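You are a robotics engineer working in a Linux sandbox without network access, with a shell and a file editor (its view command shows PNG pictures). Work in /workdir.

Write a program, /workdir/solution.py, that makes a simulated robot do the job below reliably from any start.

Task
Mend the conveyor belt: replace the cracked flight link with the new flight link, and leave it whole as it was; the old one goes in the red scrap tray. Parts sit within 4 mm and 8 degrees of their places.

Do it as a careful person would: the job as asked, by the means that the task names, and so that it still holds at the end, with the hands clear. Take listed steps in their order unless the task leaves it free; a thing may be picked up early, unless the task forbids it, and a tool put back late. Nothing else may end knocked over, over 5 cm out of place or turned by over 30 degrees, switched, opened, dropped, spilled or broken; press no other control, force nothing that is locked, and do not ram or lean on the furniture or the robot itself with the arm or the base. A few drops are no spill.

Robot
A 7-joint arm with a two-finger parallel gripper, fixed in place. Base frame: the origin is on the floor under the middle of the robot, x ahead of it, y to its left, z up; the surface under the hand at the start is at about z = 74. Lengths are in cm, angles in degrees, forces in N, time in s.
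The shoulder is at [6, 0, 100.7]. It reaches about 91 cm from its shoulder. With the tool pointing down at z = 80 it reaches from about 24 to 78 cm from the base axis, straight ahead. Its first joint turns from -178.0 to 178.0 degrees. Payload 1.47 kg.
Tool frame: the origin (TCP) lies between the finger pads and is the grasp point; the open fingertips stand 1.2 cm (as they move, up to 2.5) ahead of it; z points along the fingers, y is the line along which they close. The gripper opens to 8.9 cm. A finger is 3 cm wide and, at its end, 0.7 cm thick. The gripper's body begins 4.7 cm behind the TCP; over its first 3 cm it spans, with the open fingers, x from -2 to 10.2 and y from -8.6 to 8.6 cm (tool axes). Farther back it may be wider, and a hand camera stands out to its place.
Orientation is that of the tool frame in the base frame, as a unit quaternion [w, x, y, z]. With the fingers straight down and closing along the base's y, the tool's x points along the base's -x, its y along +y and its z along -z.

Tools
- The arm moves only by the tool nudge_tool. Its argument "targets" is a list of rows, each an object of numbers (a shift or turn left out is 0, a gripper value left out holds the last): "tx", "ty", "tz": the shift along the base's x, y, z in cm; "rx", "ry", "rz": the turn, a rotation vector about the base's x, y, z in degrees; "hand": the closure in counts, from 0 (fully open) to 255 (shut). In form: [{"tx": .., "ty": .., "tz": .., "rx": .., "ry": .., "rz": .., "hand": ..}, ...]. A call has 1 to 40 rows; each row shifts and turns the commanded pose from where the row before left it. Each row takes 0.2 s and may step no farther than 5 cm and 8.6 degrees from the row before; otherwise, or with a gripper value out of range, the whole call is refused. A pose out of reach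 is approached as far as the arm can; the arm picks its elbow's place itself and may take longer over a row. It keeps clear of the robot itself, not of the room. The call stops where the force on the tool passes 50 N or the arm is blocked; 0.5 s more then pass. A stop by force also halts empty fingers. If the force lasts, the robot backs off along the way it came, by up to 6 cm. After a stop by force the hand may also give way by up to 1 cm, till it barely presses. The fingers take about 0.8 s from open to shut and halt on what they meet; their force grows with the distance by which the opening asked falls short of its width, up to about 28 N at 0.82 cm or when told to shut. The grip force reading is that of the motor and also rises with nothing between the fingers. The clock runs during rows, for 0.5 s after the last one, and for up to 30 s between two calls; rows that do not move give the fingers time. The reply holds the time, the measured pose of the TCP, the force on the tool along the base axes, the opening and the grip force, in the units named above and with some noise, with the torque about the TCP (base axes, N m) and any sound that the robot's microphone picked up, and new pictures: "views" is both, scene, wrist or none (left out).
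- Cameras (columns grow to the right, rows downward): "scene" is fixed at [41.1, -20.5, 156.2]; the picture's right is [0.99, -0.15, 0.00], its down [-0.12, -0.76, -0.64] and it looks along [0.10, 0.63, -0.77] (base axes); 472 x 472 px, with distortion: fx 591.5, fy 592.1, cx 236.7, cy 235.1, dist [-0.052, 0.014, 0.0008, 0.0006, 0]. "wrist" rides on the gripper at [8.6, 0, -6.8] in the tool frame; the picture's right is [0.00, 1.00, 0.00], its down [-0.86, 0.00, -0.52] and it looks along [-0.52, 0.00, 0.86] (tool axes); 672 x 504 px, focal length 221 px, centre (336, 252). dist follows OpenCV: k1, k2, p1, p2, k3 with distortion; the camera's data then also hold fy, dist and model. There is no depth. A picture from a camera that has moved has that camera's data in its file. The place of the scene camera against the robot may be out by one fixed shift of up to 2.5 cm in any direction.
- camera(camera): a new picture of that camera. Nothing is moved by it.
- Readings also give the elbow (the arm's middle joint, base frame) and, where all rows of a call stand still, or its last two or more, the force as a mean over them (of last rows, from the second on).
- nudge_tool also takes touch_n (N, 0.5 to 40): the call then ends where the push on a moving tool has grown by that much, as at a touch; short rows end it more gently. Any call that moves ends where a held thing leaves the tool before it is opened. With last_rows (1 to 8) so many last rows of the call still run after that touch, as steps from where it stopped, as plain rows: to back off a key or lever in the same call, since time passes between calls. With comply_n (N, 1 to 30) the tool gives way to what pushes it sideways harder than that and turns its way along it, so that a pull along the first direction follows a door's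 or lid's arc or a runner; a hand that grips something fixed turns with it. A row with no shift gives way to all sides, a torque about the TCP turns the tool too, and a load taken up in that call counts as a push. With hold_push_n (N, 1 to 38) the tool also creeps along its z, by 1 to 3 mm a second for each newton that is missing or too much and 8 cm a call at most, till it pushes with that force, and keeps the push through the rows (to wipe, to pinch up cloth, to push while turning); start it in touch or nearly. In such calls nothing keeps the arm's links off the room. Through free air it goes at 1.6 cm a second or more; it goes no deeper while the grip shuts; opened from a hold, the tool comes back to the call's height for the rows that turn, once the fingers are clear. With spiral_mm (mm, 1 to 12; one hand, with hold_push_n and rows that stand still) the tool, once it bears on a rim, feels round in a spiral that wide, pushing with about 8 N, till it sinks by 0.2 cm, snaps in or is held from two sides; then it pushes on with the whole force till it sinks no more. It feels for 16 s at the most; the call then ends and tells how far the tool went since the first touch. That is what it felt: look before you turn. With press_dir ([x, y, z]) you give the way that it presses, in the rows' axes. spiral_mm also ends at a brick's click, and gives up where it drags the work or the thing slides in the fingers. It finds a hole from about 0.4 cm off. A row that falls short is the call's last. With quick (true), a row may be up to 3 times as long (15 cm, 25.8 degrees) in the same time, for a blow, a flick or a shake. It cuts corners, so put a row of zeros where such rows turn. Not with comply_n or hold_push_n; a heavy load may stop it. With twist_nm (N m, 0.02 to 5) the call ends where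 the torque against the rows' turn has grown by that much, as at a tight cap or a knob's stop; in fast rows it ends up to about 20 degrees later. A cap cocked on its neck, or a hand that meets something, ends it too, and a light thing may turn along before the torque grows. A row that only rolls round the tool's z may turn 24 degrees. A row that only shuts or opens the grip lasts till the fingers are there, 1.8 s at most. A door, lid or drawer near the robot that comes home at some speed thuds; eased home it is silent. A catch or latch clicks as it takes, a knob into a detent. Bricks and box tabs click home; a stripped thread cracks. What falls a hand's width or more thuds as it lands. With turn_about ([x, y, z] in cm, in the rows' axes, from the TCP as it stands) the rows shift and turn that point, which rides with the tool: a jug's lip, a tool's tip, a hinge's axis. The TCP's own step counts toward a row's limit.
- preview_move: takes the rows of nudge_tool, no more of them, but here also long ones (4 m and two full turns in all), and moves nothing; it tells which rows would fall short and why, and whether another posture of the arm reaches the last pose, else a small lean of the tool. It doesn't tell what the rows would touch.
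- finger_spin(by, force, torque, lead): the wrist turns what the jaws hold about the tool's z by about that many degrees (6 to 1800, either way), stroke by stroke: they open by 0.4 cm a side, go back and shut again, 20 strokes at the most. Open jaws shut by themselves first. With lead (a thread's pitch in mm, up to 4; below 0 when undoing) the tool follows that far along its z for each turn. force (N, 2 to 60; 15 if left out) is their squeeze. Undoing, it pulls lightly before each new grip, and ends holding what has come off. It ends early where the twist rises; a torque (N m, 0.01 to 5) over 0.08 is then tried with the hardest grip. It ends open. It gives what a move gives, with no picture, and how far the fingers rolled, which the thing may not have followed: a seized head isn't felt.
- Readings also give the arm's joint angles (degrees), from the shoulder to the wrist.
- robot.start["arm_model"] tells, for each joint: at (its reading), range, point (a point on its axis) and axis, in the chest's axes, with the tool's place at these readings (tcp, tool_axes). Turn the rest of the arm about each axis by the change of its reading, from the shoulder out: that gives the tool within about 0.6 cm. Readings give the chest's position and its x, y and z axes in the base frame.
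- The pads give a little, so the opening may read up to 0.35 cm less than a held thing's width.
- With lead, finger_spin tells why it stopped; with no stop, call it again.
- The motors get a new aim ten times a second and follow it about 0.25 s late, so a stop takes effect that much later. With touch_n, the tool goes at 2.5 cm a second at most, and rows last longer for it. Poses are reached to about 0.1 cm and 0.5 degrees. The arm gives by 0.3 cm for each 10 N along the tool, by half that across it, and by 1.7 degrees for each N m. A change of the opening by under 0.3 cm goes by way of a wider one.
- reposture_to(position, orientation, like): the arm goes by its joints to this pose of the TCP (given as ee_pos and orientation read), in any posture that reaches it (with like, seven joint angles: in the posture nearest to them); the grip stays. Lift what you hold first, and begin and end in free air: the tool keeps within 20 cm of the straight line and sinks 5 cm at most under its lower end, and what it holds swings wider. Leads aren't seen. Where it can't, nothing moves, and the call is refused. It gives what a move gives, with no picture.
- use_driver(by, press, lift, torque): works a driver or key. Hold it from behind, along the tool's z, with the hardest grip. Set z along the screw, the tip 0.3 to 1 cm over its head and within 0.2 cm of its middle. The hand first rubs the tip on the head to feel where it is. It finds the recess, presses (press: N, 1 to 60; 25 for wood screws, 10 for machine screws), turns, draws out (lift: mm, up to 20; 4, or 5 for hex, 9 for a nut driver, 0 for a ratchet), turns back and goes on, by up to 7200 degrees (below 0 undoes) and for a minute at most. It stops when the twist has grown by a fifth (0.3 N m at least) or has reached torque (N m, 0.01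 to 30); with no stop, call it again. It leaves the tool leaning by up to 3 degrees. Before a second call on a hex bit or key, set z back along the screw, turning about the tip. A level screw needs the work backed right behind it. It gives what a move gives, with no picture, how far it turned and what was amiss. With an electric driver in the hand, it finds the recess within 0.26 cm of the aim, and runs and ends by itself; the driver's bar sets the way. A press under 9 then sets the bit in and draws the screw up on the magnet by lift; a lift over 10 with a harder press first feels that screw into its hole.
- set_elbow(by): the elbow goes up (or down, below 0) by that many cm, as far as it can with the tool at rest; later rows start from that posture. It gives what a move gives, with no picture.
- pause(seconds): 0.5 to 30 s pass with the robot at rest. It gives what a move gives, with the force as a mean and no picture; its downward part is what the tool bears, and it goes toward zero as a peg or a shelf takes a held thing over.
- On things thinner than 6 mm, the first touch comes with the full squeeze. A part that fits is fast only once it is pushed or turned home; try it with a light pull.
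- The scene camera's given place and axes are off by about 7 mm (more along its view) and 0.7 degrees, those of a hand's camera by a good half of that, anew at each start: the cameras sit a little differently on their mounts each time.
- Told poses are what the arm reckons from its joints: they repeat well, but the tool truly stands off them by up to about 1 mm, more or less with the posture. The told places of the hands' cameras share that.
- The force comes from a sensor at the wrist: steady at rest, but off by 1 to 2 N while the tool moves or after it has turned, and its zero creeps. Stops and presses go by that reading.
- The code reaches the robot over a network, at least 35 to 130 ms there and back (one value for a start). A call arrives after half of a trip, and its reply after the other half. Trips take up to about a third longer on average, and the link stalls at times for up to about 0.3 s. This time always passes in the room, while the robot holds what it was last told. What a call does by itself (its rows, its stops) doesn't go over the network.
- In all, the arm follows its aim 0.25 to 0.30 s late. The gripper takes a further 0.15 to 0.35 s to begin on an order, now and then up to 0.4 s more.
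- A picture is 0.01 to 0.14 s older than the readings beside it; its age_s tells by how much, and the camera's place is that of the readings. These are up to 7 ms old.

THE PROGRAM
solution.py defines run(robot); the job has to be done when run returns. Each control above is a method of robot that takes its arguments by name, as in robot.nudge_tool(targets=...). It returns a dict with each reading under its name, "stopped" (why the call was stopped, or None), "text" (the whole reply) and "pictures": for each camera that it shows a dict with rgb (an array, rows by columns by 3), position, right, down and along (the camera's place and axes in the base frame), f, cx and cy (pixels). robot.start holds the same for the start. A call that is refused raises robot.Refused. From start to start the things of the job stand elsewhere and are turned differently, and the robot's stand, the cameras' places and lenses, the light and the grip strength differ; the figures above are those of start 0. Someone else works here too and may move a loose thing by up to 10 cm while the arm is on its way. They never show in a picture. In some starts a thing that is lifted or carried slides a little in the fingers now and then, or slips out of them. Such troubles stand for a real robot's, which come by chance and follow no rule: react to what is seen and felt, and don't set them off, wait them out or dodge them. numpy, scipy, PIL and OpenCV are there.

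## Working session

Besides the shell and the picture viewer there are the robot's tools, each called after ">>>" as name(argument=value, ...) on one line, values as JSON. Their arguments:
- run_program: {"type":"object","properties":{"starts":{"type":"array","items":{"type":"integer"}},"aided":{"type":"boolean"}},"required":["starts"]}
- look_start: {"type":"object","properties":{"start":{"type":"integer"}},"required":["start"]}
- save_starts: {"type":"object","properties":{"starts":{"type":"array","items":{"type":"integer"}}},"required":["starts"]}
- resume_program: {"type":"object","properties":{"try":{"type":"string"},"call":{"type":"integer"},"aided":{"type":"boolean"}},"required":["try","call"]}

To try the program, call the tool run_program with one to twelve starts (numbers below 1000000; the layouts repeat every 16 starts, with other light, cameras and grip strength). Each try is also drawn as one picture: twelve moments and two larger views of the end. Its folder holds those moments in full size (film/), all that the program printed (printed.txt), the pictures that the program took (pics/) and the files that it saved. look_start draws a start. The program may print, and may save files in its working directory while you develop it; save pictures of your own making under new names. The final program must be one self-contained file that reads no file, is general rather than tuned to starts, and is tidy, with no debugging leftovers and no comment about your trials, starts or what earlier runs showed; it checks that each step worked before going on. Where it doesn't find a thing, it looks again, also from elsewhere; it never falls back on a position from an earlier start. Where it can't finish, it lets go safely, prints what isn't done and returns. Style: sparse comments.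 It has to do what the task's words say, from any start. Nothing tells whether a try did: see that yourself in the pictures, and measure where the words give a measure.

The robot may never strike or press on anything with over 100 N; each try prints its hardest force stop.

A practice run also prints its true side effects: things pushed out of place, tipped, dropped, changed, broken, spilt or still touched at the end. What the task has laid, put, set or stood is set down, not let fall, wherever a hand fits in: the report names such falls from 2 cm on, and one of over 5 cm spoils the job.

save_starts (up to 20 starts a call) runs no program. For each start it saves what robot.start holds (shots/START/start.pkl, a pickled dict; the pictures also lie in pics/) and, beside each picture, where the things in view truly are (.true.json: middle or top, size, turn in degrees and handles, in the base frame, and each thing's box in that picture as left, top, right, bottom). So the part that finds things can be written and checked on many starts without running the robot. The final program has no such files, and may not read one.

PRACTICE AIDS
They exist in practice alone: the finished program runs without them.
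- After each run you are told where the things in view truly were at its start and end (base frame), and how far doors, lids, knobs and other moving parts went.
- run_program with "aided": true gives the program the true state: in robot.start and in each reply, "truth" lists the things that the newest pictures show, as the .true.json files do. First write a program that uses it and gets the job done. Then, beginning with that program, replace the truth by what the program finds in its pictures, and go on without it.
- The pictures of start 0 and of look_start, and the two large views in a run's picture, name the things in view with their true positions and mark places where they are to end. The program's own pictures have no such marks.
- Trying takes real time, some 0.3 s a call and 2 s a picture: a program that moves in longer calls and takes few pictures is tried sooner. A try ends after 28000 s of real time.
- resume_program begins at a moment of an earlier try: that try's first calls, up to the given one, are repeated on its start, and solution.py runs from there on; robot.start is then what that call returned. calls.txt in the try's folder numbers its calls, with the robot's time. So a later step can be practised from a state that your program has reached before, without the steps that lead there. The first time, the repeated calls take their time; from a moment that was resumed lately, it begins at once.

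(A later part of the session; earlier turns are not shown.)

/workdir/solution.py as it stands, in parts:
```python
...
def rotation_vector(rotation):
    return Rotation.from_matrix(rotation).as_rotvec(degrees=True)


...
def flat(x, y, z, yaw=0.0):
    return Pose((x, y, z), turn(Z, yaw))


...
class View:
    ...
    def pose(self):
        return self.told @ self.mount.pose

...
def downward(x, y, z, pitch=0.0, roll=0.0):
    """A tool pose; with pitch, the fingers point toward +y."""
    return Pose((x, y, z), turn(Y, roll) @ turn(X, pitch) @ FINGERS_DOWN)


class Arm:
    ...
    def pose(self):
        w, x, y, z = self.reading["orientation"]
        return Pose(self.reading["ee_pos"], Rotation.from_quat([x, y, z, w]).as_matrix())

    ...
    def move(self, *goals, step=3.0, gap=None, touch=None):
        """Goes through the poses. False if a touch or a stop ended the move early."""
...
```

```bash
cd /workdir; cat > show.sh <<'E'
# usage: show.sh run  -> printed lines without moves
grep -vE '^  #[0-9]+ t.*\]  $|pic [0-9]+ (wrist|scene) *$|^ *$' /workdir/runs/$1/printed.txt | sed -E 's/ J \[[^]]*\]//; s/stopped in row [0-9]+: the force on the tool changed.*/TOUCH/; s/ +/ /g' | cut -c1-${2:-200}
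E
chmod +x show.sh; grep -v '^ *$' runs/006_start1/printed.txt | tail -8 | cut -c1-170; echo; ./show.sh 006_start3; echo; ./show.sh 006_start4 | tail -12
```

```text
  #36 t59.0 [0.04, 33.14, 77.82] F [0.2, -0.1, 0.0] g 2.37 J [164, 31, -101, 161, 54, 39, -30]  
  #37 t60.2 [0.04, 33.11, 81.88] F [-0.1, 0.1, 0.2] g 2.37 J [175, 37, -115, 160, 47, 48, -26]  
  #38 pic 18 wrist white[0.07, 39.95, 75.9]y0t90
track 0.98 [ 0.11 35.06 75.95] [-0.   0.  -0.1]
  #39 t61.6 [0.02, 33.07, 82.45] F [0.1, -0.1, 0.1] g 2.95 J [175, 38, -116, 160, 47, 50, -26]  {'out of reach, approached as far as the arm can': "row 1 (row 1: the arm 
Not done: the arm didn't get to [48.1 26.9 87. ]
  #40 pic 19 wrist 
  #41 pic 20 scene 

belt [10. 71.06 76.9 ] [ 0. -0. -0.14] 0.8109065155807366 [-0.07 -0.25 0.64] [-0.18 -0.35 0.35]
scene 0.8994413407821229 [-0.02 -1.02 -2.48] [0.66 0.04 0.12]
['[-19.32 76.75 73.9 ] [ 0. 0. -126.28]', '[-7.03 55.05 73.9 ] [-0. 0. -0.04]', '[38.81 65.93 73.9 ] [0. 0. 0.02]']
 #15 pic 7 wrist white[7.28, 56.78, 77.9]y0t90 white[12.45, 69.86, 77.8]y0t90 crack[9.9, 70.99, 79.7]y0t0
held 0.9 [-0.02 -1.65 1.76] [2.45 0. 0.04]
held 0.92 [-0.02 -1.56 1.86] [-0.55 0. 0.06]
 #18 pic 9 wrist flat [-0.07, 71.06, 77.9]y0t0 flat [4.88, 71.06, 77.9]y-1t0 white[2.4, 70.0, 77.8]y-1t90 white[-9.26, 55.08, 78.1]y-1t92
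track 0.71 [-6.99 55.04 73.88] [ 0. 0. -0.18]
held 0.89 [ 0.01 -1.8 1.56] [-1.06 0. 0.66]
held 0.93 [ 0.01 -1.79 1.57] [-0.57 -0. 0.67]
 #21 t35.7 [-9.23, 48.47, 77.56] F [0.1, -0.2, 0.5] g 1.28 TOUCH
 #24 pic 12 wrist white[-9.26, 55.08, 75.9]y0t90 rod r[-7.0, 54.94, 75.1]y0t0
track 0.96 [-9.28 50.17 75.81] [ 0. 0. -0.55]
 #29 pic 13 wrist flat [14.85, 70.99, 77.9]y-1t0 white[12.23, 56.64, 77.9]y0t90 white[17.39, 69.86, 77.8]y0t90
held 0.89 [-0.01 -1.61 1.74] [2.09 0.01 0.4 ]
held 0.91 [-0.01 -1.6 1.74] [-0.1 0. 0.4]
 #32 pic 15 wrist white[-5.16, 54.94, 77.9]y0t90
track 0.7 [-6.96 55.04 73.88] [ 0. 0. -0.11]
held 0.89 [-0.02 -1.65 1.66] [-0.55 -0. 0.37]
held 0.92 [-0.02 -1.72 1.57] [ 1.05 -0. 0.36]
 #35 t57.5 [-5.2, 48.5, 77.61] F [-0.1, -0.5, 0.4] g 1.28 TOUCH
 #38 pic 18 wrist white[-5.16, 54.94, 75.9]y0t90
track 0.97 [-5.19 50.1 75.81] [ 0. 0. -0.38]
track 0.83 [ 9.9 70.99 76.9 ] [ 0. -0. -0.82]
 #45 pic 20 wrist flat [4.88, 71.06, 77.9]y0t0 flat [14.85, 70.99, 77.9]y0t0 white[2.4, 70.0, 77.8]y0t90 white[17.39, 69.86, 77.9]y0t90 crack[9.55, 70.92, 82.2]y-1t0
held 0.5 [-0.02 0.07 5.01] [ 0.65 -0. 0.17]
 #47 pic 21 wrist crack[37.48, 64.91, 81.6]y0t0
track 0.87 [38.98 66.03 73.87] [ 0. 0. -0.16]
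held 0.76 [0.02 0.01 4.95] [ 0.75 -0. 0.12]
 #49 t78.4 [37.52, 65.05, 79.33] F [-0.1, -0.5, 0.5] g 0.8 TOUCH
 #52 pic 23 wrist crack[37.55, 64.98, 77.1]y0t0
links 0.9095607235142119 ['[-10.05 0.03 -0. ] [0. 0. 0.]', '[-5.11 -0. -0. ] [0. 0. 0.02]', '[ 4.94 -0.06 -0. ] [-0. -0. -0.58]', '[10.03 -0.02 -0. ] [ 0. -0. -0.28]']
track 0.87 [-19.34 76.7 73.88] [ 0. -0. -126.33]
grasp (0, -15, 0)
track 0.7 [-19.36 76.71 73.87] [ -0. -0. -126.37]
 #60 pic 26 wrist new f[-19.37, 76.37, 77.7]y-127t0
held 0.71 [ 0.06 -0.3 5.19] [-14.79 -0.03 0.19]
 #62 t101.3 [-20.07, 64.42, 79.08] F [0.4, -0.1, 0.6] g 0.8 TOUCH
 #65 pic 27 wrist new f[-19.73, 64.42, 76.7]y-82t0
track 0.84 [-19.7 64.54 73.88] [ -0. -0. -81.88]
grasp (0, 0, 0)
track 0.78 [-19.76 64.5 73.87] [ 0. -0. -81.92]
 #71 pic 29 wrist new f[-19.73, 64.56, 77.7]y-82t0
held 0.76 [ 0.07 -0.3 5.04] [ 0.29 -0. 0.19]
 #73 pic 30 wrist new f[9.69, 71.06, 82.1]y-1t0
held 0.59 [-0.03 -0.35 5.01] [ 0.36 -0. 0.24]
 #75 t119.2 [9.69, 70.68, 82.92] F [2.1, -0.4, -0.2] g 0.8 TOUCH
PECK 0 [-0.18 -0.02 1. ] [-0.09 -0.24 -0.17]
 #77 t122.2 [9.55, 70.89, 83.52] F [0.2, 0.4, 0.4] g 0.8 TOUCH
PECK 0.08 [-0.32 0.18 1.6 ] [-0.04 -0.13 -0.38]
 #79 t125.8 [9.69, 70.58, 82.96] F [2.1, -0.1, -0.4] g 0.8 TOUCH
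PECK -0.08 [-0.17 -0.11 1.04] [ 0.02 -0.28 -0.28]
 #81 t128.9 [9.55, 70.97, 83.55] F [0.4, 0.1, 0.6] g 0.8 TOUCH
PECK 0.16 [-0.33 0.26 1.63] [-0.04 -0.13 -0.38]
 #83 t131.6 [9.54, 70.58, 83.53] F [-0.5, 0.2, 0.1] g 0.8 TOUCH
PECK -0.16 [-0.33 -0.12 1.61] [ 0.06 -0.17 -0.38]
 #85 t134.6 [9.57, 71.06, 83.53] F [-0.4, 0.2, 0.3] g 0.8 TOUCH
PECK 0.24 [-0.3 0.36 1.61] [-0.04 -0.13 -0.38]
 #87 t137.3 [9.52, 70.53, 83.53] F [-0.3, 0.1, -0.1] g 0.8 TOUCH
PECK -0.24 [-0.35 -0.16 1.61] [ 0.11 -0.07 -0.38]
Not done: link not seated
 #88 pic 31 wrist flat [4.81, 70.99, 77.9]y0t0 new f[9.48, 70.85, 81.3]y-1t0 white[2.33, 69.93, 77.8]y0t90

held 0.81 [ 0.08 -0.11 4.97] [ 0.7 -0. 0.26]
 #49 t78.8 [27.36, 64.98, 79.24] F [0.1, -0.2, 0.4] g 0.81 TOUCH
 #52 pic 23 wrist crack[27.37, 64.98, 77.1]y0t0
links 0.9446589446589446 ['[-10.09 0.01 -0. ] [-0. -0. -0.11]', '[-5.12 0. -0. ] [-0. -0. -0.09]', '[ 4.84 -0.06 -0. ] [-0. -0. -0.73]', '[ 9.94 -0.02 -0. ] [ 0. -0. -0.37]']
track 0.79 [-25.68 81.11 73.8 ] [ -0. -0. 125.21]
grasp (0, -5, -28)
track 0.72 [-25.63 81.09 73.79] [ -0. -0. 125.21]
 #60 pic 26 wrist new f[-26.23, 82.1, 77.9]y125t28
held 0.74 [0.02 0.4 5.97] [-4.42 -0.01 0.19]
 #61 t98.4 [-26.62, 76.24, 80.64] F [0.1, 0.2, -0.9] g 0.81 {'out of reach, approached as far as the arm can': 'row 5 (row 5: the arm is stretched; short by 0.4 cm and 3.0 degrees)'}
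Not done: the arm didn't get to [31. 69.8 80.8]
 #62 pic 27 wrist new f[-26.38, 77.15, 77.7]y105t16
```

```bash
cd /workdir; grep -E '^  #[0-9]+ t' runs/006_start3/printed.txt | cut -c1-100 | sed -n 1,22p; cat > exp2.py <<'E'
def run(robot):
    arm=Arm(robot); B=SPY.B; b=B@flat(10,71,77)
    def e(tag):
        print(tag,((arm.pose.p-arm.aim.p)@B.R).round(2),(rotation_vector(arm.pose.R@arm.aim.R.T)@B.R).round(2),[round(j) for j in arm.reading['joint angles']],arm.reading['t'])
    a0=arm.aim
    for d in ((1,1,1),(-1,-1,-1),(1,-1,1),(-1,1,-1)):
        arm.move(a0+np.array(d),a0); e('home')
    def cen(g):
        for d in ((1,1,1),(-1,-1,-1)):
            arm.move(g+B@d,g); e('cen')
    g=b@downward(0,-13,19,15)
    arm.move(g,step=4); e('big'); cen(g)
    g=b@downward(0,-8,12)
    arm.move(g); e('down'); cen(g)
    for k in range(3):
        arm.move(b@downward(0.37,-21.2,12),step=.5); arm.move(g,step=4.9); e('loop')
    cen(g)
    for k in range(2):
        arm.move(b@downward(0.37,-21.2,12),step=.5,touch=10); arm.move(g,step=4.9); e('touchloop')
    cen(g)
    q=Rotation.from_matrix(g.R).as_quat()
    for kw in (dict(like=[40,20,0,100,0,60,0]),dict(like=[40,20,0,100,0,60,0])):
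        arm.reading=robot.reposture_to(position=g.p.tolist(),orientation=np.roll(q,1).tolist(),**kw); arm.aim=g; e('repost'); cen(g)
    print(arm.reading['text'])
    for k in range(6):
        g=b@downward(k*.33,-8-k*.21,12-k*.17)
        d=B@(.4,.4,.4)
        arm.move(g+d,g+d,g+d*-.6,g+d*-.6,g+d*.35,g+d*.35,g+d*-.2,g+d*-.2,g); e('dither')
    for k in range(6):
        g=b@downward(k*.33,-8-k*.21,12-k*.17)
        arm.move(g+Z,g+Z,g+Z,g); e('step')
E
cat src/[a-c]_*.py exp2.py spy.py > solution.py
```

```text
  #1 t4.9 [6.89, 56.61, 95.94] F [2.2, -0.4, -1.7] g 8.9 J [36, 1, 6, 122, 1, 42, -4]  
  #3 t7.8 [13.7, 69.35, 87.88] F [1.6, -0.2, -1.6] g 8.9 J [27, 40, 10, 77, 4, 60, -73]  
  #5 t11.8 [6.76, 69.28, 87.98] F [3.0, -0.4, -2.1] g 8.9 J [60, 38, -20, 83, 4, 56, 57]  
  #7 t14.9 [10.3, 61.33, 84.96] F [2.0, 0.1, -1.8] g 8.9 J [36, 17, 3, 127, 9, 11, -15]  
  #9 t16.5 [10.32, 66.37, 87.0] F [2.5, -0.6, -2.3] g 8.9 J [41, 35, -2, 84, 1, 61, -7]  
  #11 t20.4 [7.49, 63.41, 82.57] F [2.8, -0.5, -2.2] g 2.37 J [42, 32, -1, 97, 0, 51, -3]  
  #12 t22.3 [7.58, 63.4, 79.55] F [-0.4, 0.2, 0.2] g 2.37 J [42, 35, -1, 97, 0, 47, -4]  
  #13 t24.3 [7.58, 63.4, 79.56] F [-0.0, 0.3, 0.1] g 1.28 J [42, 35, -1, 98, 0, 47, -4]  
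  #14 t30.5 [7.32, 50.25, 79.55] F [-0.1, -0.3, -0.1] g 1.28 J [42, 14, 0, 130, 0, 35, -4]  
  #17 t33.0 [-9.27, 48.53, 79.63] F [0.0, -0.3, -0.1] g 1.28 J [59, 15, 3, 130, -2, 35, 18]  
  #21 t35.7 [-9.23, 48.47, 77.56] F [0.1, -0.2, 0.5] g 1.28 J [59, 18, 3, 130, -2, 32, 18] stopped i
  #22 t37.5 [-9.24, 48.47, 77.56] F [0.1, 0.0, 0.0] g 2.43 J [59, 18, 3, 130, -2, 32, 18]  
  #23 t38.7 [-9.28, 48.53, 81.58] F [0.2, -0.1, 0.0] g 2.43 J [58, 12, 4, 129, -1, 38, 18]  
  #25 t42.1 [12.36, 63.44, 82.53] F [-0.0, 0.1, 0.2] g 2.43 J [41, 33, -4, 95, 3, 52, -10]  
  #26 t44.1 [12.38, 63.45, 79.55] F [0.2, 0.1, -0.2] g 2.43 J [40, 36, -4, 96, 3, 48, -10]  
  #27 t46.1 [12.39, 63.46, 79.56] F [0.3, 0.0, 0.0] g 1.28 J [40, 36, -4, 96, 3, 48, -10]  
  #28 t52.2 [12.22, 50.19, 79.54] F [-0.3, 0.1, -0.1] g 1.28 J [40, 15, -4, 129, 2, 36, -11]  
  #31 t54.8 [-5.2, 48.47, 79.57] F [-0.1, -0.0, 0.1] g 1.28 J [54, 13, 3, 132, -1, 34, 13]  
  #35 t57.5 [-5.2, 48.5, 77.61] F [-0.1, -0.5, 0.4] g 1.28 J [54, 16, 3, 132, -2, 32, 14] stopped in
  #36 t59.2 [-5.2, 48.51, 77.61] F [-0.2, -0.1, -0.2] g 2.43 J [54, 16, 3, 132, -2, 32, 14]  
  #37 t60.4 [-5.16, 48.48, 81.62] F [0.0, 0.0, -0.3] g 2.43 J [53, 10, 4, 132, -1, 38, 13]  
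  #39 t63.7 [9.74, 68.1, 87.0] F [-0.1, -0.1, -0.5] g 3.04 J [40, 39, 0, 78, 0, 63, -5]  
```

>>> run_program(starts=[3])

```text
start 3: the program ran to its end; ended at 89 s after 42 calls; force stops 0; side effects: none; picture: runs/007_start3/film.png
truly, at the start (base frame, cm): flat belt link middle [50.2, 50.2, 77.9], turned -45.0 degrees; flat belt link middle [53.7, 46.7, 77.9], turned -45.0 degrees; flat belt link middle [60.8, 39.6, 77.9], turned -45.0 degrees; flat belt link middle [64.3, 36.1, 77.9], turned -45.0 degrees; new flight link middle [40.5, 67.8, 76.7], turned -171.0 degrees; white hinge rod middle [51.2, 47.7, 77.8], turned -45.0 degrees; white hinge rod middle [54.7, 44.2, 77.8], turned -45.0 degrees; white hinge rod middle [58.3, 40.6, 77.8], turned -45.0 degrees; white hinge rod middle [61.8, 37.1, 77.8], turned -45.0 degrees; cracked flight link middle [57.3, 43.2, 79.7], turned -45.0 degrees; scrap tray top [74.2, 19.1, 74.4], turned -45.0 degrees; rod rest middle [33.9, 43.9, 75.1], turned -45.0 degrees; red scrap tray middle [74.2, 19.1, 76.0], turned -45.0 degrees
truly, at the end (base frame, cm): flat belt link middle [50.2, 50.2, 77.9], turned -45.0 degrees; flat belt link middle [53.7, 46.7, 77.9], turned -45.0 degrees; flat belt link middle [60.8, 39.6, 77.9], turned -45.0 degrees; flat belt link middle [64.3, 36.1, 77.9], turned -45.0 degrees; new flight link middle [40.5, 67.8, 76.7], turned -171.0 degrees; white hinge rod middle [51.2, 47.7, 77.8], turned -45.0 degrees; white hinge rod middle [54.7, 44.2, 77.8], turned -45.0 degrees; white hinge rod middle [58.3, 40.6, 77.8], turned -45.0 degrees; white hinge rod middle [61.8, 37.1, 77.8], turned -45.0 degrees; cracked flight link middle [57.3, 43.2, 79.7], turned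 -45.0 degrees; scrap tray top [74.2, 19.1, 74.4], turned -45.0 degrees; rod rest middle [33.9, 43.9, 75.1], turned -45.0 degrees; red scrap tray middle [74.2, 19.1, 76.0], turned -45.0 degrees; belt leaflet middle [84.8, 60.3, 87.3], turned -57.0 degrees
```

```bash
cd /workdir; ./show.sh 007_start3 | grep -v :
```

```text
home [ 0.05 0.01 -0.04] [0. 0. 0.] [32, -4, 0, 106, 0, 77, -148] 1.2
home [ 0.05 -0.04 -0.03] [ 0. 0. -0.11] [32, -4, 0, 107, 0, 77, -148] 2.3
home [0.02 0.02 0.02] [0. 0. 0.] [32, -4, 0, 106, 0, 77, -148] 3.5
home [0.01 0. 0. ] [ 0. 0. -0.11] [32, -4, 0, 106, 0, 77, -148] 4.7
big [-0.09 -0.02 -0.05] [-0.16 0.08 -0.03] [36, 4, 2, 118, 2, 43, -8] 9.3
cen [-0.06 -0.03 -0.04] [-0.06 0.04 -0.04] [36, 4, 3, 118, 2, 43, -8] 10.5
cen [-0.09 -0.03 -0.02] [-0.06 0.04 -0.04] [36, 4, 3, 118, 2, 43, -8] 11.6
down [-0.07 -0. -0.1 ] [ 0.02 -0.26 -0.23] [39, 27, 0, 94, -1, 59, -5] 13.0
cen [-0.1 -0.01 -0.1 ] [ 0.12 -0.3 -0.23] [39, 27, 1, 94, -1, 59, -5] 14.2
cen [-0.1 -0.04 -0.07] [ 0.02 -0.26 -0.23] [39, 27, 1, 94, -1, 59, -5] 15.3
loop [-0.08 -0.22 -0.09] [-0. 0. -0.08] [38, 27, 2, 94, -1, 59, -5] 22.9
loop [-0.09 -0.36 -0.1 ] [-0. 0. -0.08] [39, 26, 1, 95, 0, 59, -5] 30.4
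loop [-0.14 -0.5 -0.08] [-0. 0. -0.08] [38, 26, 2, 95, -1, 59, -5] 38.0
cen [-0.09 -0.53 -0.03] [ 0.11 -0.04 -0.08] [38, 26, 2, 95, -1, 59, -5] 39.1
cen [-0.08 -0.53 -0.05] [ 0.11 -0.04 -0.08] [38, 26, 2, 95, -1, 59, -5] 40.4
touchloop [-0.01 0.04 -0.1 ] [-0. -0. -0.08] [39, 27, 1, 93, 0, 59, -5] 47.9
touchloop [-0.02 -0.1 -0.06] [-0. -0. -0.08] [38, 27, 2, 94, -1, 59, -5] 55.5
cen [-0.04 -0.19 -0.08] [ 0.11 -0.04 -0.08] [38, 27, 2, 94, -1, 59, -5] 56.6
cen [ 0.03 -0.18 -0.04] [0. 0. 0.18] [38, 27, 2, 94, -1, 59, -5] 57.8
repost [-0.07 -0.02 -0.05] [-0.11 0.04 0.18] [38, 27, 2, 94, -1, 60, -5] 58.6
cen [-0. 0. -0.01] [0. 0. 0.18] [38, 27, 2, 93, -1, 60, -5] 59.7
cen [0.03 0. 0. ] [-0.11 0.04 0.18] [38, 27, 2, 93, -1, 60, -5] 61.1
repost [ 0.02 -0. 0. ] [0. 0. 0.18] [38, 27, 2, 93, -1, 60, -5] 61.9
cen [ 0.01 -0. 0.03] [0. 0. 0.18] [38, 27, 2, 93, -1, 60, -5] 63.1
cen [ 0.02 -0. -0.02] [-0.11 0.04 0.18] [37, 27, 2, 93, -1, 60, -5] 64.3
dither [ 0.05 -0.03 0.01] [-0.11 0.04 0.18] [37, 27, 2, 94, -1, 60, -5] 66.8
dither [ 0.02 -0.03 0. ] [0. 0. 0.18] [37, 27, 2, 94, -1, 59, -5] 69.5
dither [ 0. -0.06 -0.02] [-0.11 0.04 0.18] [37, 27, 3, 95, -1, 59, -6] 72.1
dither [-0.03 -0.05 0. ] [-0.11 0.04 0.18] [36, 26, 3, 96, -1, 58, -6] 74.6
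dither [ 0.01 -0.01 0.07] [0. 0. 0.18] [36, 26, 3, 96, -1, 58, -6] 77.2
dither [ 0.01 -0. 0. ] [0. 0. 0.18] [35, 26, 3, 97, -1, 58, -6] 79.8
step [-0.04 -0.05 0.03] [-0.11 0.04 0.18] [37, 27, 3, 94, -2, 60, -5] 81.4
step [-0.01 -0.02 -0.05] [-0.11 0.04 0.18] [36, 27, 3, 94, -2, 59, -5] 82.9
step [-0.01 -0.02 0.01] [-0.11 0.04 0.18] [36, 27, 3, 95, -2, 59, -5] 84.5
step [-0. -0. -0.01] [-0.11 0.04 0.18] [36, 26, 3, 95, -2, 58, -6] 86.1
step [-0.03 -0.05 0.04] [0. 0. 0.18] [35, 26, 3, 96, -2, 58, -6] 87.7
step [-0.04 -0.05 -0.02] [-0.11 0.04 0.18] [35, 26, 3, 97, -2, 57, -6] 89.2
```

```bash
cd /workdir && ls && cat build.sh && cat show.sh && cat src/a_geom.py
```

```text
__pycache__
build.sh
cal0.pkl
cal0.py
cal5.pkl
dev.py
dims.py
exp1.py
exp2.py
exp_base.py
fing.py
mont.py
pics
runs
shots
show.sh
solution.py
spy.py
src
start0
t_cal.py
t_coarse.py
t_fing.py
tab.py
cd /workdir
if [ "$1" = final ]; then cat src/[a-z]_*.py | grep -v '# DEV$' > solution.py; else cat src/[a-z]_*.py $1 spy.py > solution.py; fi
python3 -m py_compile solution.py
# usage: show.sh run  -> printed lines without moves
grep -vE '^  #[0-9]+ t.*\]  $|pic [0-9]+ (wrist|scene) *$|^ *$' /workdir/runs/$1/printed.txt | sed -E 's/ J \[[^]]*\]//; s/stopped in row [0-9]+: the force on the tool changed.*/TOUCH/; s/ +/ /g' | cut -c1-${2:-200}
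"""Replaces the cracked flight link of a modular conveyor belt.

Lengths are in cm and angles in degrees. In the frames of the belt and its parts,
x runs along the belt, y along the hinges (the rod heads are at -y) and z up.
"""
from functools import cached_property

import cv2
import numpy as np
from scipy.spatial.transform import Rotation

X, Y, Z = np.eye(3)

TABLE_Z = 74.0
BED_HEIGHT = 3.0
PITCH = 5.0
HALF_WIDTH = 6.0
KNUCKLE = 0.9
FLIGHT_THICKNESS = 0.8
FLIGHT_TOP = 5.4
HEAD_RADIUS = 0.65
HEAD_LENGTH = 2.0
SHAFT_RADIUS = 0.33
SHAFT_LENGTH = 11.9
ROD_Z = 0.85
GROOVE_X = 2.1
GROOVE_Z = 1.6

BLUE = (85, 95, 200)
FADED = (95, 110, 185)
WHITE = (235, 235, 228)
STEEL = (200, 200, 200)
GREY = (68, 68, 70)
BLACK = (22, 22, 22)
RED = (195, 45, 42)
GREEN = (120, 155, 128)


# Geometry

def turn(axis, degrees):
    return Rotation.from_rotvec(np.multiply(axis, degrees), degrees=True).as_matrix()


def rotation_vector(rotation):
    return Rotation.from_matrix(rotation).as_rotvec(degrees=True)


def unit(vectors):
    return vectors / np.maximum(np.linalg.norm(vectors, axis=-1, keepdims=True), 1e-9)


def heading(vector):
    return float(np.degrees(np.arctan2(vector[1], vector[0])))


def angle_between(a, b):
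    return float(np.degrees(np.arccos(np.clip(unit(a) @ unit(b), -1, 1))))


def wrap(degrees):
    return (degrees + 180) % 360 - 180


class Pose:
    def __init__(self, p=(0, 0, 0), R=None):
        self.p = np.array(p, float)
        self.R = np.eye(3) if R is None else np.array(R, float)

    def __matmul__(self, other):
        if isinstance(other, Pose):
            return Pose(self @ other.p, self.R @ other.R)
        return np.asarray(other, float) @ self.R.T + self.p

    def __add__(self, shift):
        return Pose(self.p + shift, self.R)

    @property
    def inverse(self):
        return Pose(-self.p @ self.R, self.R.T)

    @property
    def yaw(self):
        return heading(self.R[:, 1]) - 90

    @property
    def tilt(self):
        return angle_between(self.R[:, 2], Z)


def flat(x, y, z, yaw=0.0):
    return Pose((x, y, z), turn(Z, yaw))


# Shapes of the parts

class Prism:
    """A convex, anticlockwise outline in x and z, drawn out along y."""

    def __init__(self, outline, y0, y1, colour, traced=True):
        outline = np.array(outline, float)
        n = len(outline)
        near, far = (np.insert(outline, 1, y, axis=1) for y in (y0, y1))
        sides = unit(np.cross(Y, np.roll(near, -1, axis=0) - near))
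        self.colour = np.array(colour, float)
        self.corners = np.vstack([near, far])
        self.normals = np.vstack([sides, -Y, Y])
        self.offsets = np.r_[(sides * near).sum(1), -y0, y1]
        self.centre = self.corners.mean(0)
        self.radius = np.linalg.norm(self.corners - self.centre, axis=1).max()
        self.edges = []
        for i in range(n if traced else 0):
            j = (i + 1) % n
            self.edges += [(near[i], far[i], sides[i - 1], sides[i]),
                           (near[i], near[j], sides[i], -Y), (far[i], far[j], sides[i], Y)]


class Shape:
    """Prisms, with points along their edges: place, direction and the two faces' normals."""

    def __init__(self, prisms, spacing=0.25):
        self.prisms = prisms
        self.corners = np.vstack([prism.corners for prism in prisms])
        rows = []
        for a, b, first, second in (edge for prism in prisms for edge in prism.edges):
            count = max(1, round(np.linalg.norm(b - a) / spacing))
            along = unit(b - a)
            rows += [(a + (b - a) * (k + 0.5) / count, along, first, second) for k in range(count)]
        self.samples = np.array(rows).reshape(-1, 4, 3)


def box(x0, x1, y0, y1, z0, z1, colour, traced=True):
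    (x0, x1), (y0, y1) = sorted((x0, x1)), sorted((y0, y1))
    return Prism([(x0, z0), (x1, z0), (x1, z1), (x0, z1)], y0, y1, colour, traced)


def arc(x, z, radius, first, last, count):
    angles = np.radians(np.linspace(first, last, count))
    return list(zip(x + radius * np.cos(angles), z + radius * np.sin(angles)))


def link_prisms(colour, flight, x=0.0):
    top, hinge, plate = 2 * KNUCKLE, PITCH / 2, 1.5
    left = arc(x - hinge, KNUCKLE, KNUCKLE, 90, 270, 9) + [(x - plate, 0), (x - plate, top)]
    right = arc(x + hinge, KNUCKLE, KNUCKLE, -90, 90, 9) + [(x + plate, top), (x + plate, 0)]
    prisms = [box(x - plate, x + plate, -HALF_WIDTH, HALF_WIDTH, 0, top, colour)]
    prisms += [Prism(left, *span, colour) for span in ((-6, -3.65), (-1.15, 1.15), (3.65, 6))]
    prisms += [Prism(right, *span, colour) for span in ((-3.55, -1.25), (1.25, 3.55))]
    if flight:
        half = FLIGHT_THICKNESS / 2
        prisms.append(box(x - half, x + half, -5.58, 5.58, top, FLIGHT_TOP, colour))
    return prisms


def rod_prisms(x=0.0, y=0.0, z=0.0):
    """The origin of a rod lies where the head meets the shaft."""
    steps = ((HEAD_RADIUS, -HEAD_LENGTH, 0, True), (SHAFT_RADIUS, 0, SHAFT_LENGTH - 0.6, True),
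             (0.22, SHAFT_LENGTH - 0.6, SHAFT_LENGTH, False))
    return [Prism(arc(x, z, radius, 0, 345, 24), y + y0, y + y1, WHITE, traced)
            for radius, y0, y1, traced in steps]


def bed_prisms():
    return [box(-14.8, 14.8, -6.9, 6.9, -BED_HEIGHT, 0, STEEL, traced=False)] + [
        box(side * 13.46, side * 14.77, -6, 6, 0, 1.18, GREY) for side in (-1, 1)]


def rest_prisms():
    prisms = [box(-4, 4, -4.5, 4.5, 0, 0.5, GREY)]
    for y in (-3.5, 3.5):
        prisms.append(box(-4, 4, y - 0.5, y + 0.5, 0.5, GROOVE_Z, GREY))
        prisms += [box(*span, y - 0.5, y + 0.5, GROOVE_Z, 2.2, GREY)
                   for span in ((-4, -2.73), (-1.47, 1.47), (2.73, 4))]
    return prisms


def fingertip(gap):
    """How far the fingertips stand ahead of the TCP."""
    return float(np.interp(gap, (0, 1.3, 3, 5, 7, 8.9), (2.55, 2.52, 2.42, 2.18, 1.77, 1.2)))


def hand_shape(gap):
    """A generous hull of the hand, in the tool's frame."""
    half, tip = gap / 2, fingertip(gap)
    spans = [(-4.5, 4.2, -7, 7, -30, -5.3), (4.2, 12, -4, 4, -13, -5.3)]
    for side in (-1, 1):
        spans += [(-1.7, 1.7, side * (half - 0.1), side * (half + 1.2), tip - 5, tip + 0.15),
                  (-2, 2.2, side * (half - 0.2), side * (half + 2.9), -12, tip - 4),
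                  (-2, 2, side * half, side * (6 + 0.7 * half), -12, tip - 5.5)]
    return Shape([box(*span, BLACK, traced=False) for span in spans])


BED = Shape(bed_prisms())
CHAIN = Shape([prism for k in range(-2, 3)
               for prism in link_prisms(BLUE if k else FADED, k == 0, k * PITCH)], 0.4)
BELT = Shape(BED.prisms + CHAIN.prisms + [rod_prisms(k * PITCH, -HALF_WIDTH, ROD_Z)[0]
                                          for k in (-1.5, -0.5, 0.5, 1.5)], 0.4)
FLAT_LINK = Shape(link_prisms(BLUE, False))
NEW_LINK = Shape(link_prisms(BLUE, True))
OLD_LINK = Shape(link_prisms(FADED, True))
ROD = Shape(rod_prisms(), 0.15)
REST = Shape(rest_prisms())
TRAY = Shape([Prism([(-6, 0), (6, 0), (6.5, 4), (-6.5, 4)], -9.35, 9.35, RED)], 0.5)


class Body:
    def __init__(self, shape, pose):
        self.shape = shape
        self.pose = pose
```

```bash
cd /workdir && cat src/b_vision.py
```

```text
# Pictures

DBG = []  # DEV
ON_BENCH = (3, 3, 0, 0, 0, 20)


class Mount:
    """How a camera truly sits against its told place."""

    def __init__(self):
        self.pose = Pose()


def balanced(rgb):
    """Takes out brightness and colour cast, going by the green bench."""
    pixels = cv2.blur(rgb, (5, 5))[::4, ::4].reshape(-1, 3)
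    red, green, blue = pixels.T
    bench = pixels[(green > 1.1 * red) & (green > 1.02 * blue) & (green > 45)]
    if len(bench) < 30:
        return rgb
    return rgb * (GREEN / np.median(bench, axis=0)).astype(np.float32)


class View:
    def __init__(self, picture, mount, blinds=()):
        self.rgb = balanced(np.asarray(picture["rgb"], np.float32))
        self.height, self.width = self.rgb.shape[:2]
        axes = np.column_stack([picture[key] for key in ("right", "down", "along")])
        self.told = Pose(picture["position"], Rotation.from_matrix(axes).as_matrix())
        self.focal = np.array([picture["f"], picture.get("fy", picture["f"])])
        self.centre = np.array([picture["cx"], picture["cy"]])
        self.radial = np.array(picture.get("dist", (0, 0)))[:2]
        self.mount = mount
        self.blinds = list(blinds)

    @property
    def pose(self):
        return self.told @ self.mount.pose

    def _stretch(self, xy):
        r2 = np.minimum((xy ** 2).sum(-1, keepdims=True), 2)
        return 1 + self.radial[0] * r2 + self.radial[1] * r2 ** 2

    def project(self, points):
        local = self.pose.inverse @ points
        xy = local[..., :2] / np.maximum(local[..., 2:], 0.5)
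        return xy * self._stretch(xy) * self.focal + self.centre

    def rays(self, pixels):
        seen = xy = (np.asarray(pixels, float) - self.centre) / self.focal
        for _ in range(3):
            xy = seen / self._stretch(xy)
        return unit(np.insert(xy, 2, 1, axis=-1)) @ self.pose.R.T

    def on_level(self, pixels, z):
        rays, eye = self.rays(pixels), self.pose.p
        return eye + rays * (z - eye[2]) / np.minimum(rays[..., 2:], -0.02)

    def frames(self, pixels, margin=2):
        limit = np.array([self.width, self.height]) - 1 - margin
        return ((pixels >= margin) & (pixels <= limit)).all(-1)

    def sample(self, pixels):
        grid = pixels.astype(np.float32)
        return cv2.remap(self.rgb, grid[..., 0], grid[..., 1], cv2.INTER_CUBIC,
                         borderMode=cv2.BORDER_REPLICATE)

    @cached_property
    def colours(self):
        red, green, blue = cv2.split(cv2.GaussianBlur(self.rgb, (0, 0), 0.7))
        bench = (green > 1.14 * red) & (green > 1.08 * blue) & (green > 30)
        blues = (blue > 1.28 * green + 3) & (blue > 1.45 * red + 3)
        reds = (red > 1.25 * green + 10) & (red > 1.25 * blue + 10)
        plain = ~(bench | blues | reds)
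        return {"bench": bench, "blue": blues, "red": reds,
                "dark": plain & (green < 115), "white": plain & (red > 140)}

    @cached_property
    def hidden(self):
        grid = np.stack(np.meshgrid(np.arange(1.5, self.width, 4),
                                    np.arange(1.5, self.height, 4)), axis=-1)
        depth = cast(self.pose.p, self.rays(grid.reshape(-1, 2)), self.blinds)[0]
        coarse = np.isfinite(depth).reshape(grid.shape[:2]).astype(np.uint8)
        return grown(cv2.resize(coarse, (self.width, self.height)), 2)

    def silhouette(self, bodies):
        mask = np.zeros((self.height, self.width), np.uint8)
        for body in bodies:
            corners = body.pose @ body.shape.corners
            pixels = np.round(16 * self.project(corners).clip(-9000, 9000)).astype(np.int32)
            ahead = (self.pose.inverse @ corners)[:, 2] > 0.5
            cuts = np.cumsum([len(prism.corners) for prism in body.shape.prisms])[:-1]
            for part, shown in zip(np.split(pixels, cuts), np.split(ahead, cuts)):
                if shown.all():
                    cv2.fillConvexPoly(mask, cv2.convexHull(part), 1, shift=4)
        return mask.view(bool)


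def grown(mask, pixels):
    disc = cv2.getStructuringElement(cv2.MORPH_ELLIPSE, (2 * pixels + 1,) * 2)
    return cv2.dilate(mask.astype(np.uint8), disc) > 0


def centroid(mask):
    moments = cv2.moments(mask.view(np.uint8), binaryImage=True)
    return np.array([moments["m10"], moments["m01"]]) / max(moments["m00"], 1)


def cast(eye, rays, bodies):
    """Distance to what each ray meets first, and its expected colour."""
    depth = np.full(len(rays), np.inf)
    colour = np.tile(np.array(GREEN, float), (len(rays), 1))
    for body in bodies:
        origin, local = body.pose.inverse @ eye, rays @ body.pose.R
        for prism in body.shape.prisms:
            offset = prism.centre - origin
            near = np.flatnonzero((local @ offset) ** 2 >= offset @ offset - prism.radius ** 2)
            if not len(near):
                continue
            slope = local[near] @ prism.normals.T + 1e-12
            reach = (prism.offsets - prism.normals @ origin) / slope
            entries = np.where(slope < 0, reach, -np.inf)
            enter, leave = entries.max(1), np.where(slope > 0, reach, np.inf).min(1)
            hit = (enter > 0) & (enter < leave) & (enter < depth[near])
            upward = (prism.normals @ body.pose.R[2])[entries[hit].argmax(1)]
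            shade = 0.15 if prism.colour.min() > 150 else 0.5
            depth[near[hit]] = enter[hit]
            colour[near[hit]] = np.outer(1 - shade * (1 - upward.clip(0)), prism.colour)
    return depth, colour


class Edges:
    """The edges of a body that a view should show, and where the picture has them."""

    def __init__(self, view, body, others, search):
        self.view, self.body = view, body
        eye = view.pose.p
        local, along, first, second = body.shape.samples.transpose(1, 0, 2)
        sight = unit(body.pose.inverse @ eye - local)
        facing = np.array([(sight * first).sum(1), (sight * second).sum(1)])
        crease = ((first * second).sum(1) < 0.5) & (facing.min(0) > 0.15)
        keep = ((facing.max(0) > 0) & (facing.min(0) <= 0)) | crease
        keep &= view.frames(view.project(body.pose @ local), 3)
        local, along = local[keep], along[keep]

        points = body.pose @ local
        rays, distance = unit(points - eye), np.linalg.norm(points - eye, axis=1)
        bodies = [body] + [other for other in others if other is not body]
        keep = cast(eye, rays, bodies + view.blinds)[0] > distance - 0.08
        local, along = local[keep], along[keep]

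        pixels = view.project(body.pose @ local)
        normal = unit(view.project(body.pose @ (local + 0.05 * along)) - pixels) @ [[0, 1], [-1, 0]]
        sides = view.rays(np.vstack([pixels + 1.2 * normal, pixels - 1.2 * normal]))
        ahead, behind = np.split(cast(eye, sides, bodies)[1], 2)
        contrast = ahead - behind
        contrast -= 0.6 * contrast.mean(1, keepdims=True)
        keep = np.linalg.norm(contrast, axis=1) > 18
        self.local, self.normal, self.seen = local[keep], normal[keep], pixels[keep]
        self.weight = np.zeros(len(self.local))
        if len(self.local):
            self._match(contrast[keep], search)

    def _match(self, contrast, search):
        steps = np.arange(-search - 1.5, search + 1.6, 0.5)
        strip = self.view.sample(self.seen[:, None] + steps[:, None] * self.normal[:, None])
        profile = np.einsum("nsc,nc->ns", strip, unit(contrast))
        slope = (profile[:, 4:] + profile[:, 3:-1] - profile[:, 1:-3] - profile[:, :-4]) / 2
        before, here, after, steps = slope[:, :-2], slope[:, 1:-1], slope[:, 2:], steps[3:-3]
        merit = here * ((here >= before) & (here > after)) / (1 + (steps / search) ** 2)
        pick = np.arange(len(here)), merit.argmax(1)
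        bend = np.maximum(2 * here[pick] - before[pick] - after[pick], 1e-6)
        shift = steps[pick[1]] + (0.25 * (after[pick] - before[pick]) / bend).clip(-0.5, 0.5)
        self.seen = self.seen + shift[:, None] * self.normal
        self.weight = ((merit[pick] - 5) / 25).clip(0, 1)

    def errors(self):
        return ((self.view.project(self.body.pose @ self.local) - self.seen) * self.normal).sum(1)

    def jacobian(self, item):
        """Change of the errors with a shift and a turn of a body or mount, in its own axes."""
        if item is not self.body and item is not self.view.mount:
            return np.zeros((len(self.local), 6))
        points = self.body.pose @ self.local
        moved = self.view.project(points + 1e-3 * np.eye(3)[:, None]) - self.view.project(points)
        gradient = 1e3 * (moved * self.normal).sum(2).T
        frame, sign = (item.pose, 1) if item is self.body else (self.view.pose, -1)
        moment = np.radians(np.cross(points - frame.p, gradient))
        return sign * np.hstack([gradient @ frame.R, moment @ frame.R])


def fit(sightings, freedom, others=(), searches=(6, 3, 2)):
    """Moves bodies and mounts till their edges lie on those in the pictures.

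    sightings: pairs of a view and a body. freedom: for each thing that may move, how far
    it may be off in its six axes. Returns the share of the expected edges that were found.
    """
    items = list(freedom)
    stiffness = 1 / np.maximum(np.concatenate([freedom[item] for item in items]), 1e-4) ** 2
    travelled = np.zeros(len(stiffness))
    for search in searches:
        groups = [Edges(view, body, others, search) for view, body in sightings]
        groups = [edges for edges in groups if len(edges.local)]
        if sum(len(edges.local) for edges in groups) < 12:
            return 0.0
        trust = np.concatenate([edges.weight for edges in groups])
        jacobian = np.block([[edges.jacobian(item) for item in items] for edges in groups])
        for scale in search * np.array([1, 0.6, 0.4, 0.3, 0.3]):
            errors = np.concatenate([edges.errors() for edges in groups])
            weighted = jacobian.T * (trust / (1 + (errors / scale) ** 2) ** 1.5)
            step = -np.linalg.solve(weighted @ jacobian + np.diag(stiffness),
                                    weighted @ errors + stiffness * travelled)
            travelled += step
            for item, part in zip(items, step.reshape(-1, 6)):
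                item.pose = item.pose @ Pose(part[:3], turn(part[3:], 1))
    errors = np.concatenate([edges.errors() for edges in groups])
    return float(np.mean((abs(errors) < 1) & (trust > 0.1)))


def blobs(view, mask, level, smallest, largest):
    """Patches of a mask that stand on the bench and show about that many square cm."""
    count, labels, stats, centres = cv2.connectedComponentsWithStats(
        grown(mask, 1).view(np.uint8))
    for k in 1 + np.argsort(-stats[1:, cv2.CC_STAT_AREA])[:25]:
        place = view.on_level(centres[k], level)
        local = view.pose.inverse @ place
        patch = mask & (labels == k)
        area = patch.sum() * local[2] ** 3 / np.linalg.norm(local) / view.focal.prod()
        if smallest < area < largest and np.hypot(*place[:2]) < 115:
            rim = grown(patch, 14) & ~grown(patch, 4) & ~view.hidden
            if rim.any() and view.colours["bench"][rim].mean() > 0.12:
                yield patch


def overlap(view, body, patch, open_area):
    drawn = view.silhouette([body]) & open_area
    return np.count_nonzero(drawn & patch) / max(np.count_nonzero(drawn | patch), 1)


def find_standing(view, shape, colour, foot, known=()):
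    """The upright body of this shape that best explains a patch of that colour, or None."""
    size = np.ptp(shape.corners, axis=0)
    level = foot + shape.corners[:, 2].max() / 2
    open_area = ~(view.hidden | grown(view.silhouette(known), 3))
    mask = view.colours[colour] & open_area
    found = []
    for patch in blobs(view, mask, level, 0.15 * size[0] * size[1], 1.6 * size[0] * size[1]):
        middle = view.on_level(centroid(patch), level)
        guesses = []
        for yaw in range(0, 360, 12):
            body = Body(shape, flat(*middle[:2], foot, yaw))
            for _ in range(2):
                drawn = view.silhouette([body]) & open_area
                if drawn.any():
                    body.pose += middle - view.on_level(centroid(drawn), level)
            guesses.append((overlap(view, body, patch, open_area), body))
        scores = np.array([score for score, _ in guesses])
        peaks = (scores >= np.roll(scores, 1)) & (scores >= np.roll(scores, -1))
        for k in np.argsort(-scores * peaks)[:4]:
            body = guesses[k][1]
            if peaks[k] and scores[k] > 0.45:
                share = fit([(view, body)], {body: (3, 3, 1, 0, 0, 20)}, known, (8, 4, 2))
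                found.append((share + overlap(view, body, patch, open_area), body))
                body.pose.p = view.on_level(view.project(body.pose.p), foot)
    score, body = max(found, key=lambda pair: pair[0], default=(0, None))
    DBG.append(sorted((round(float(s), 2) for s, _ in found), reverse=True))  # DEV
    return body if score > 1.2 else None
```

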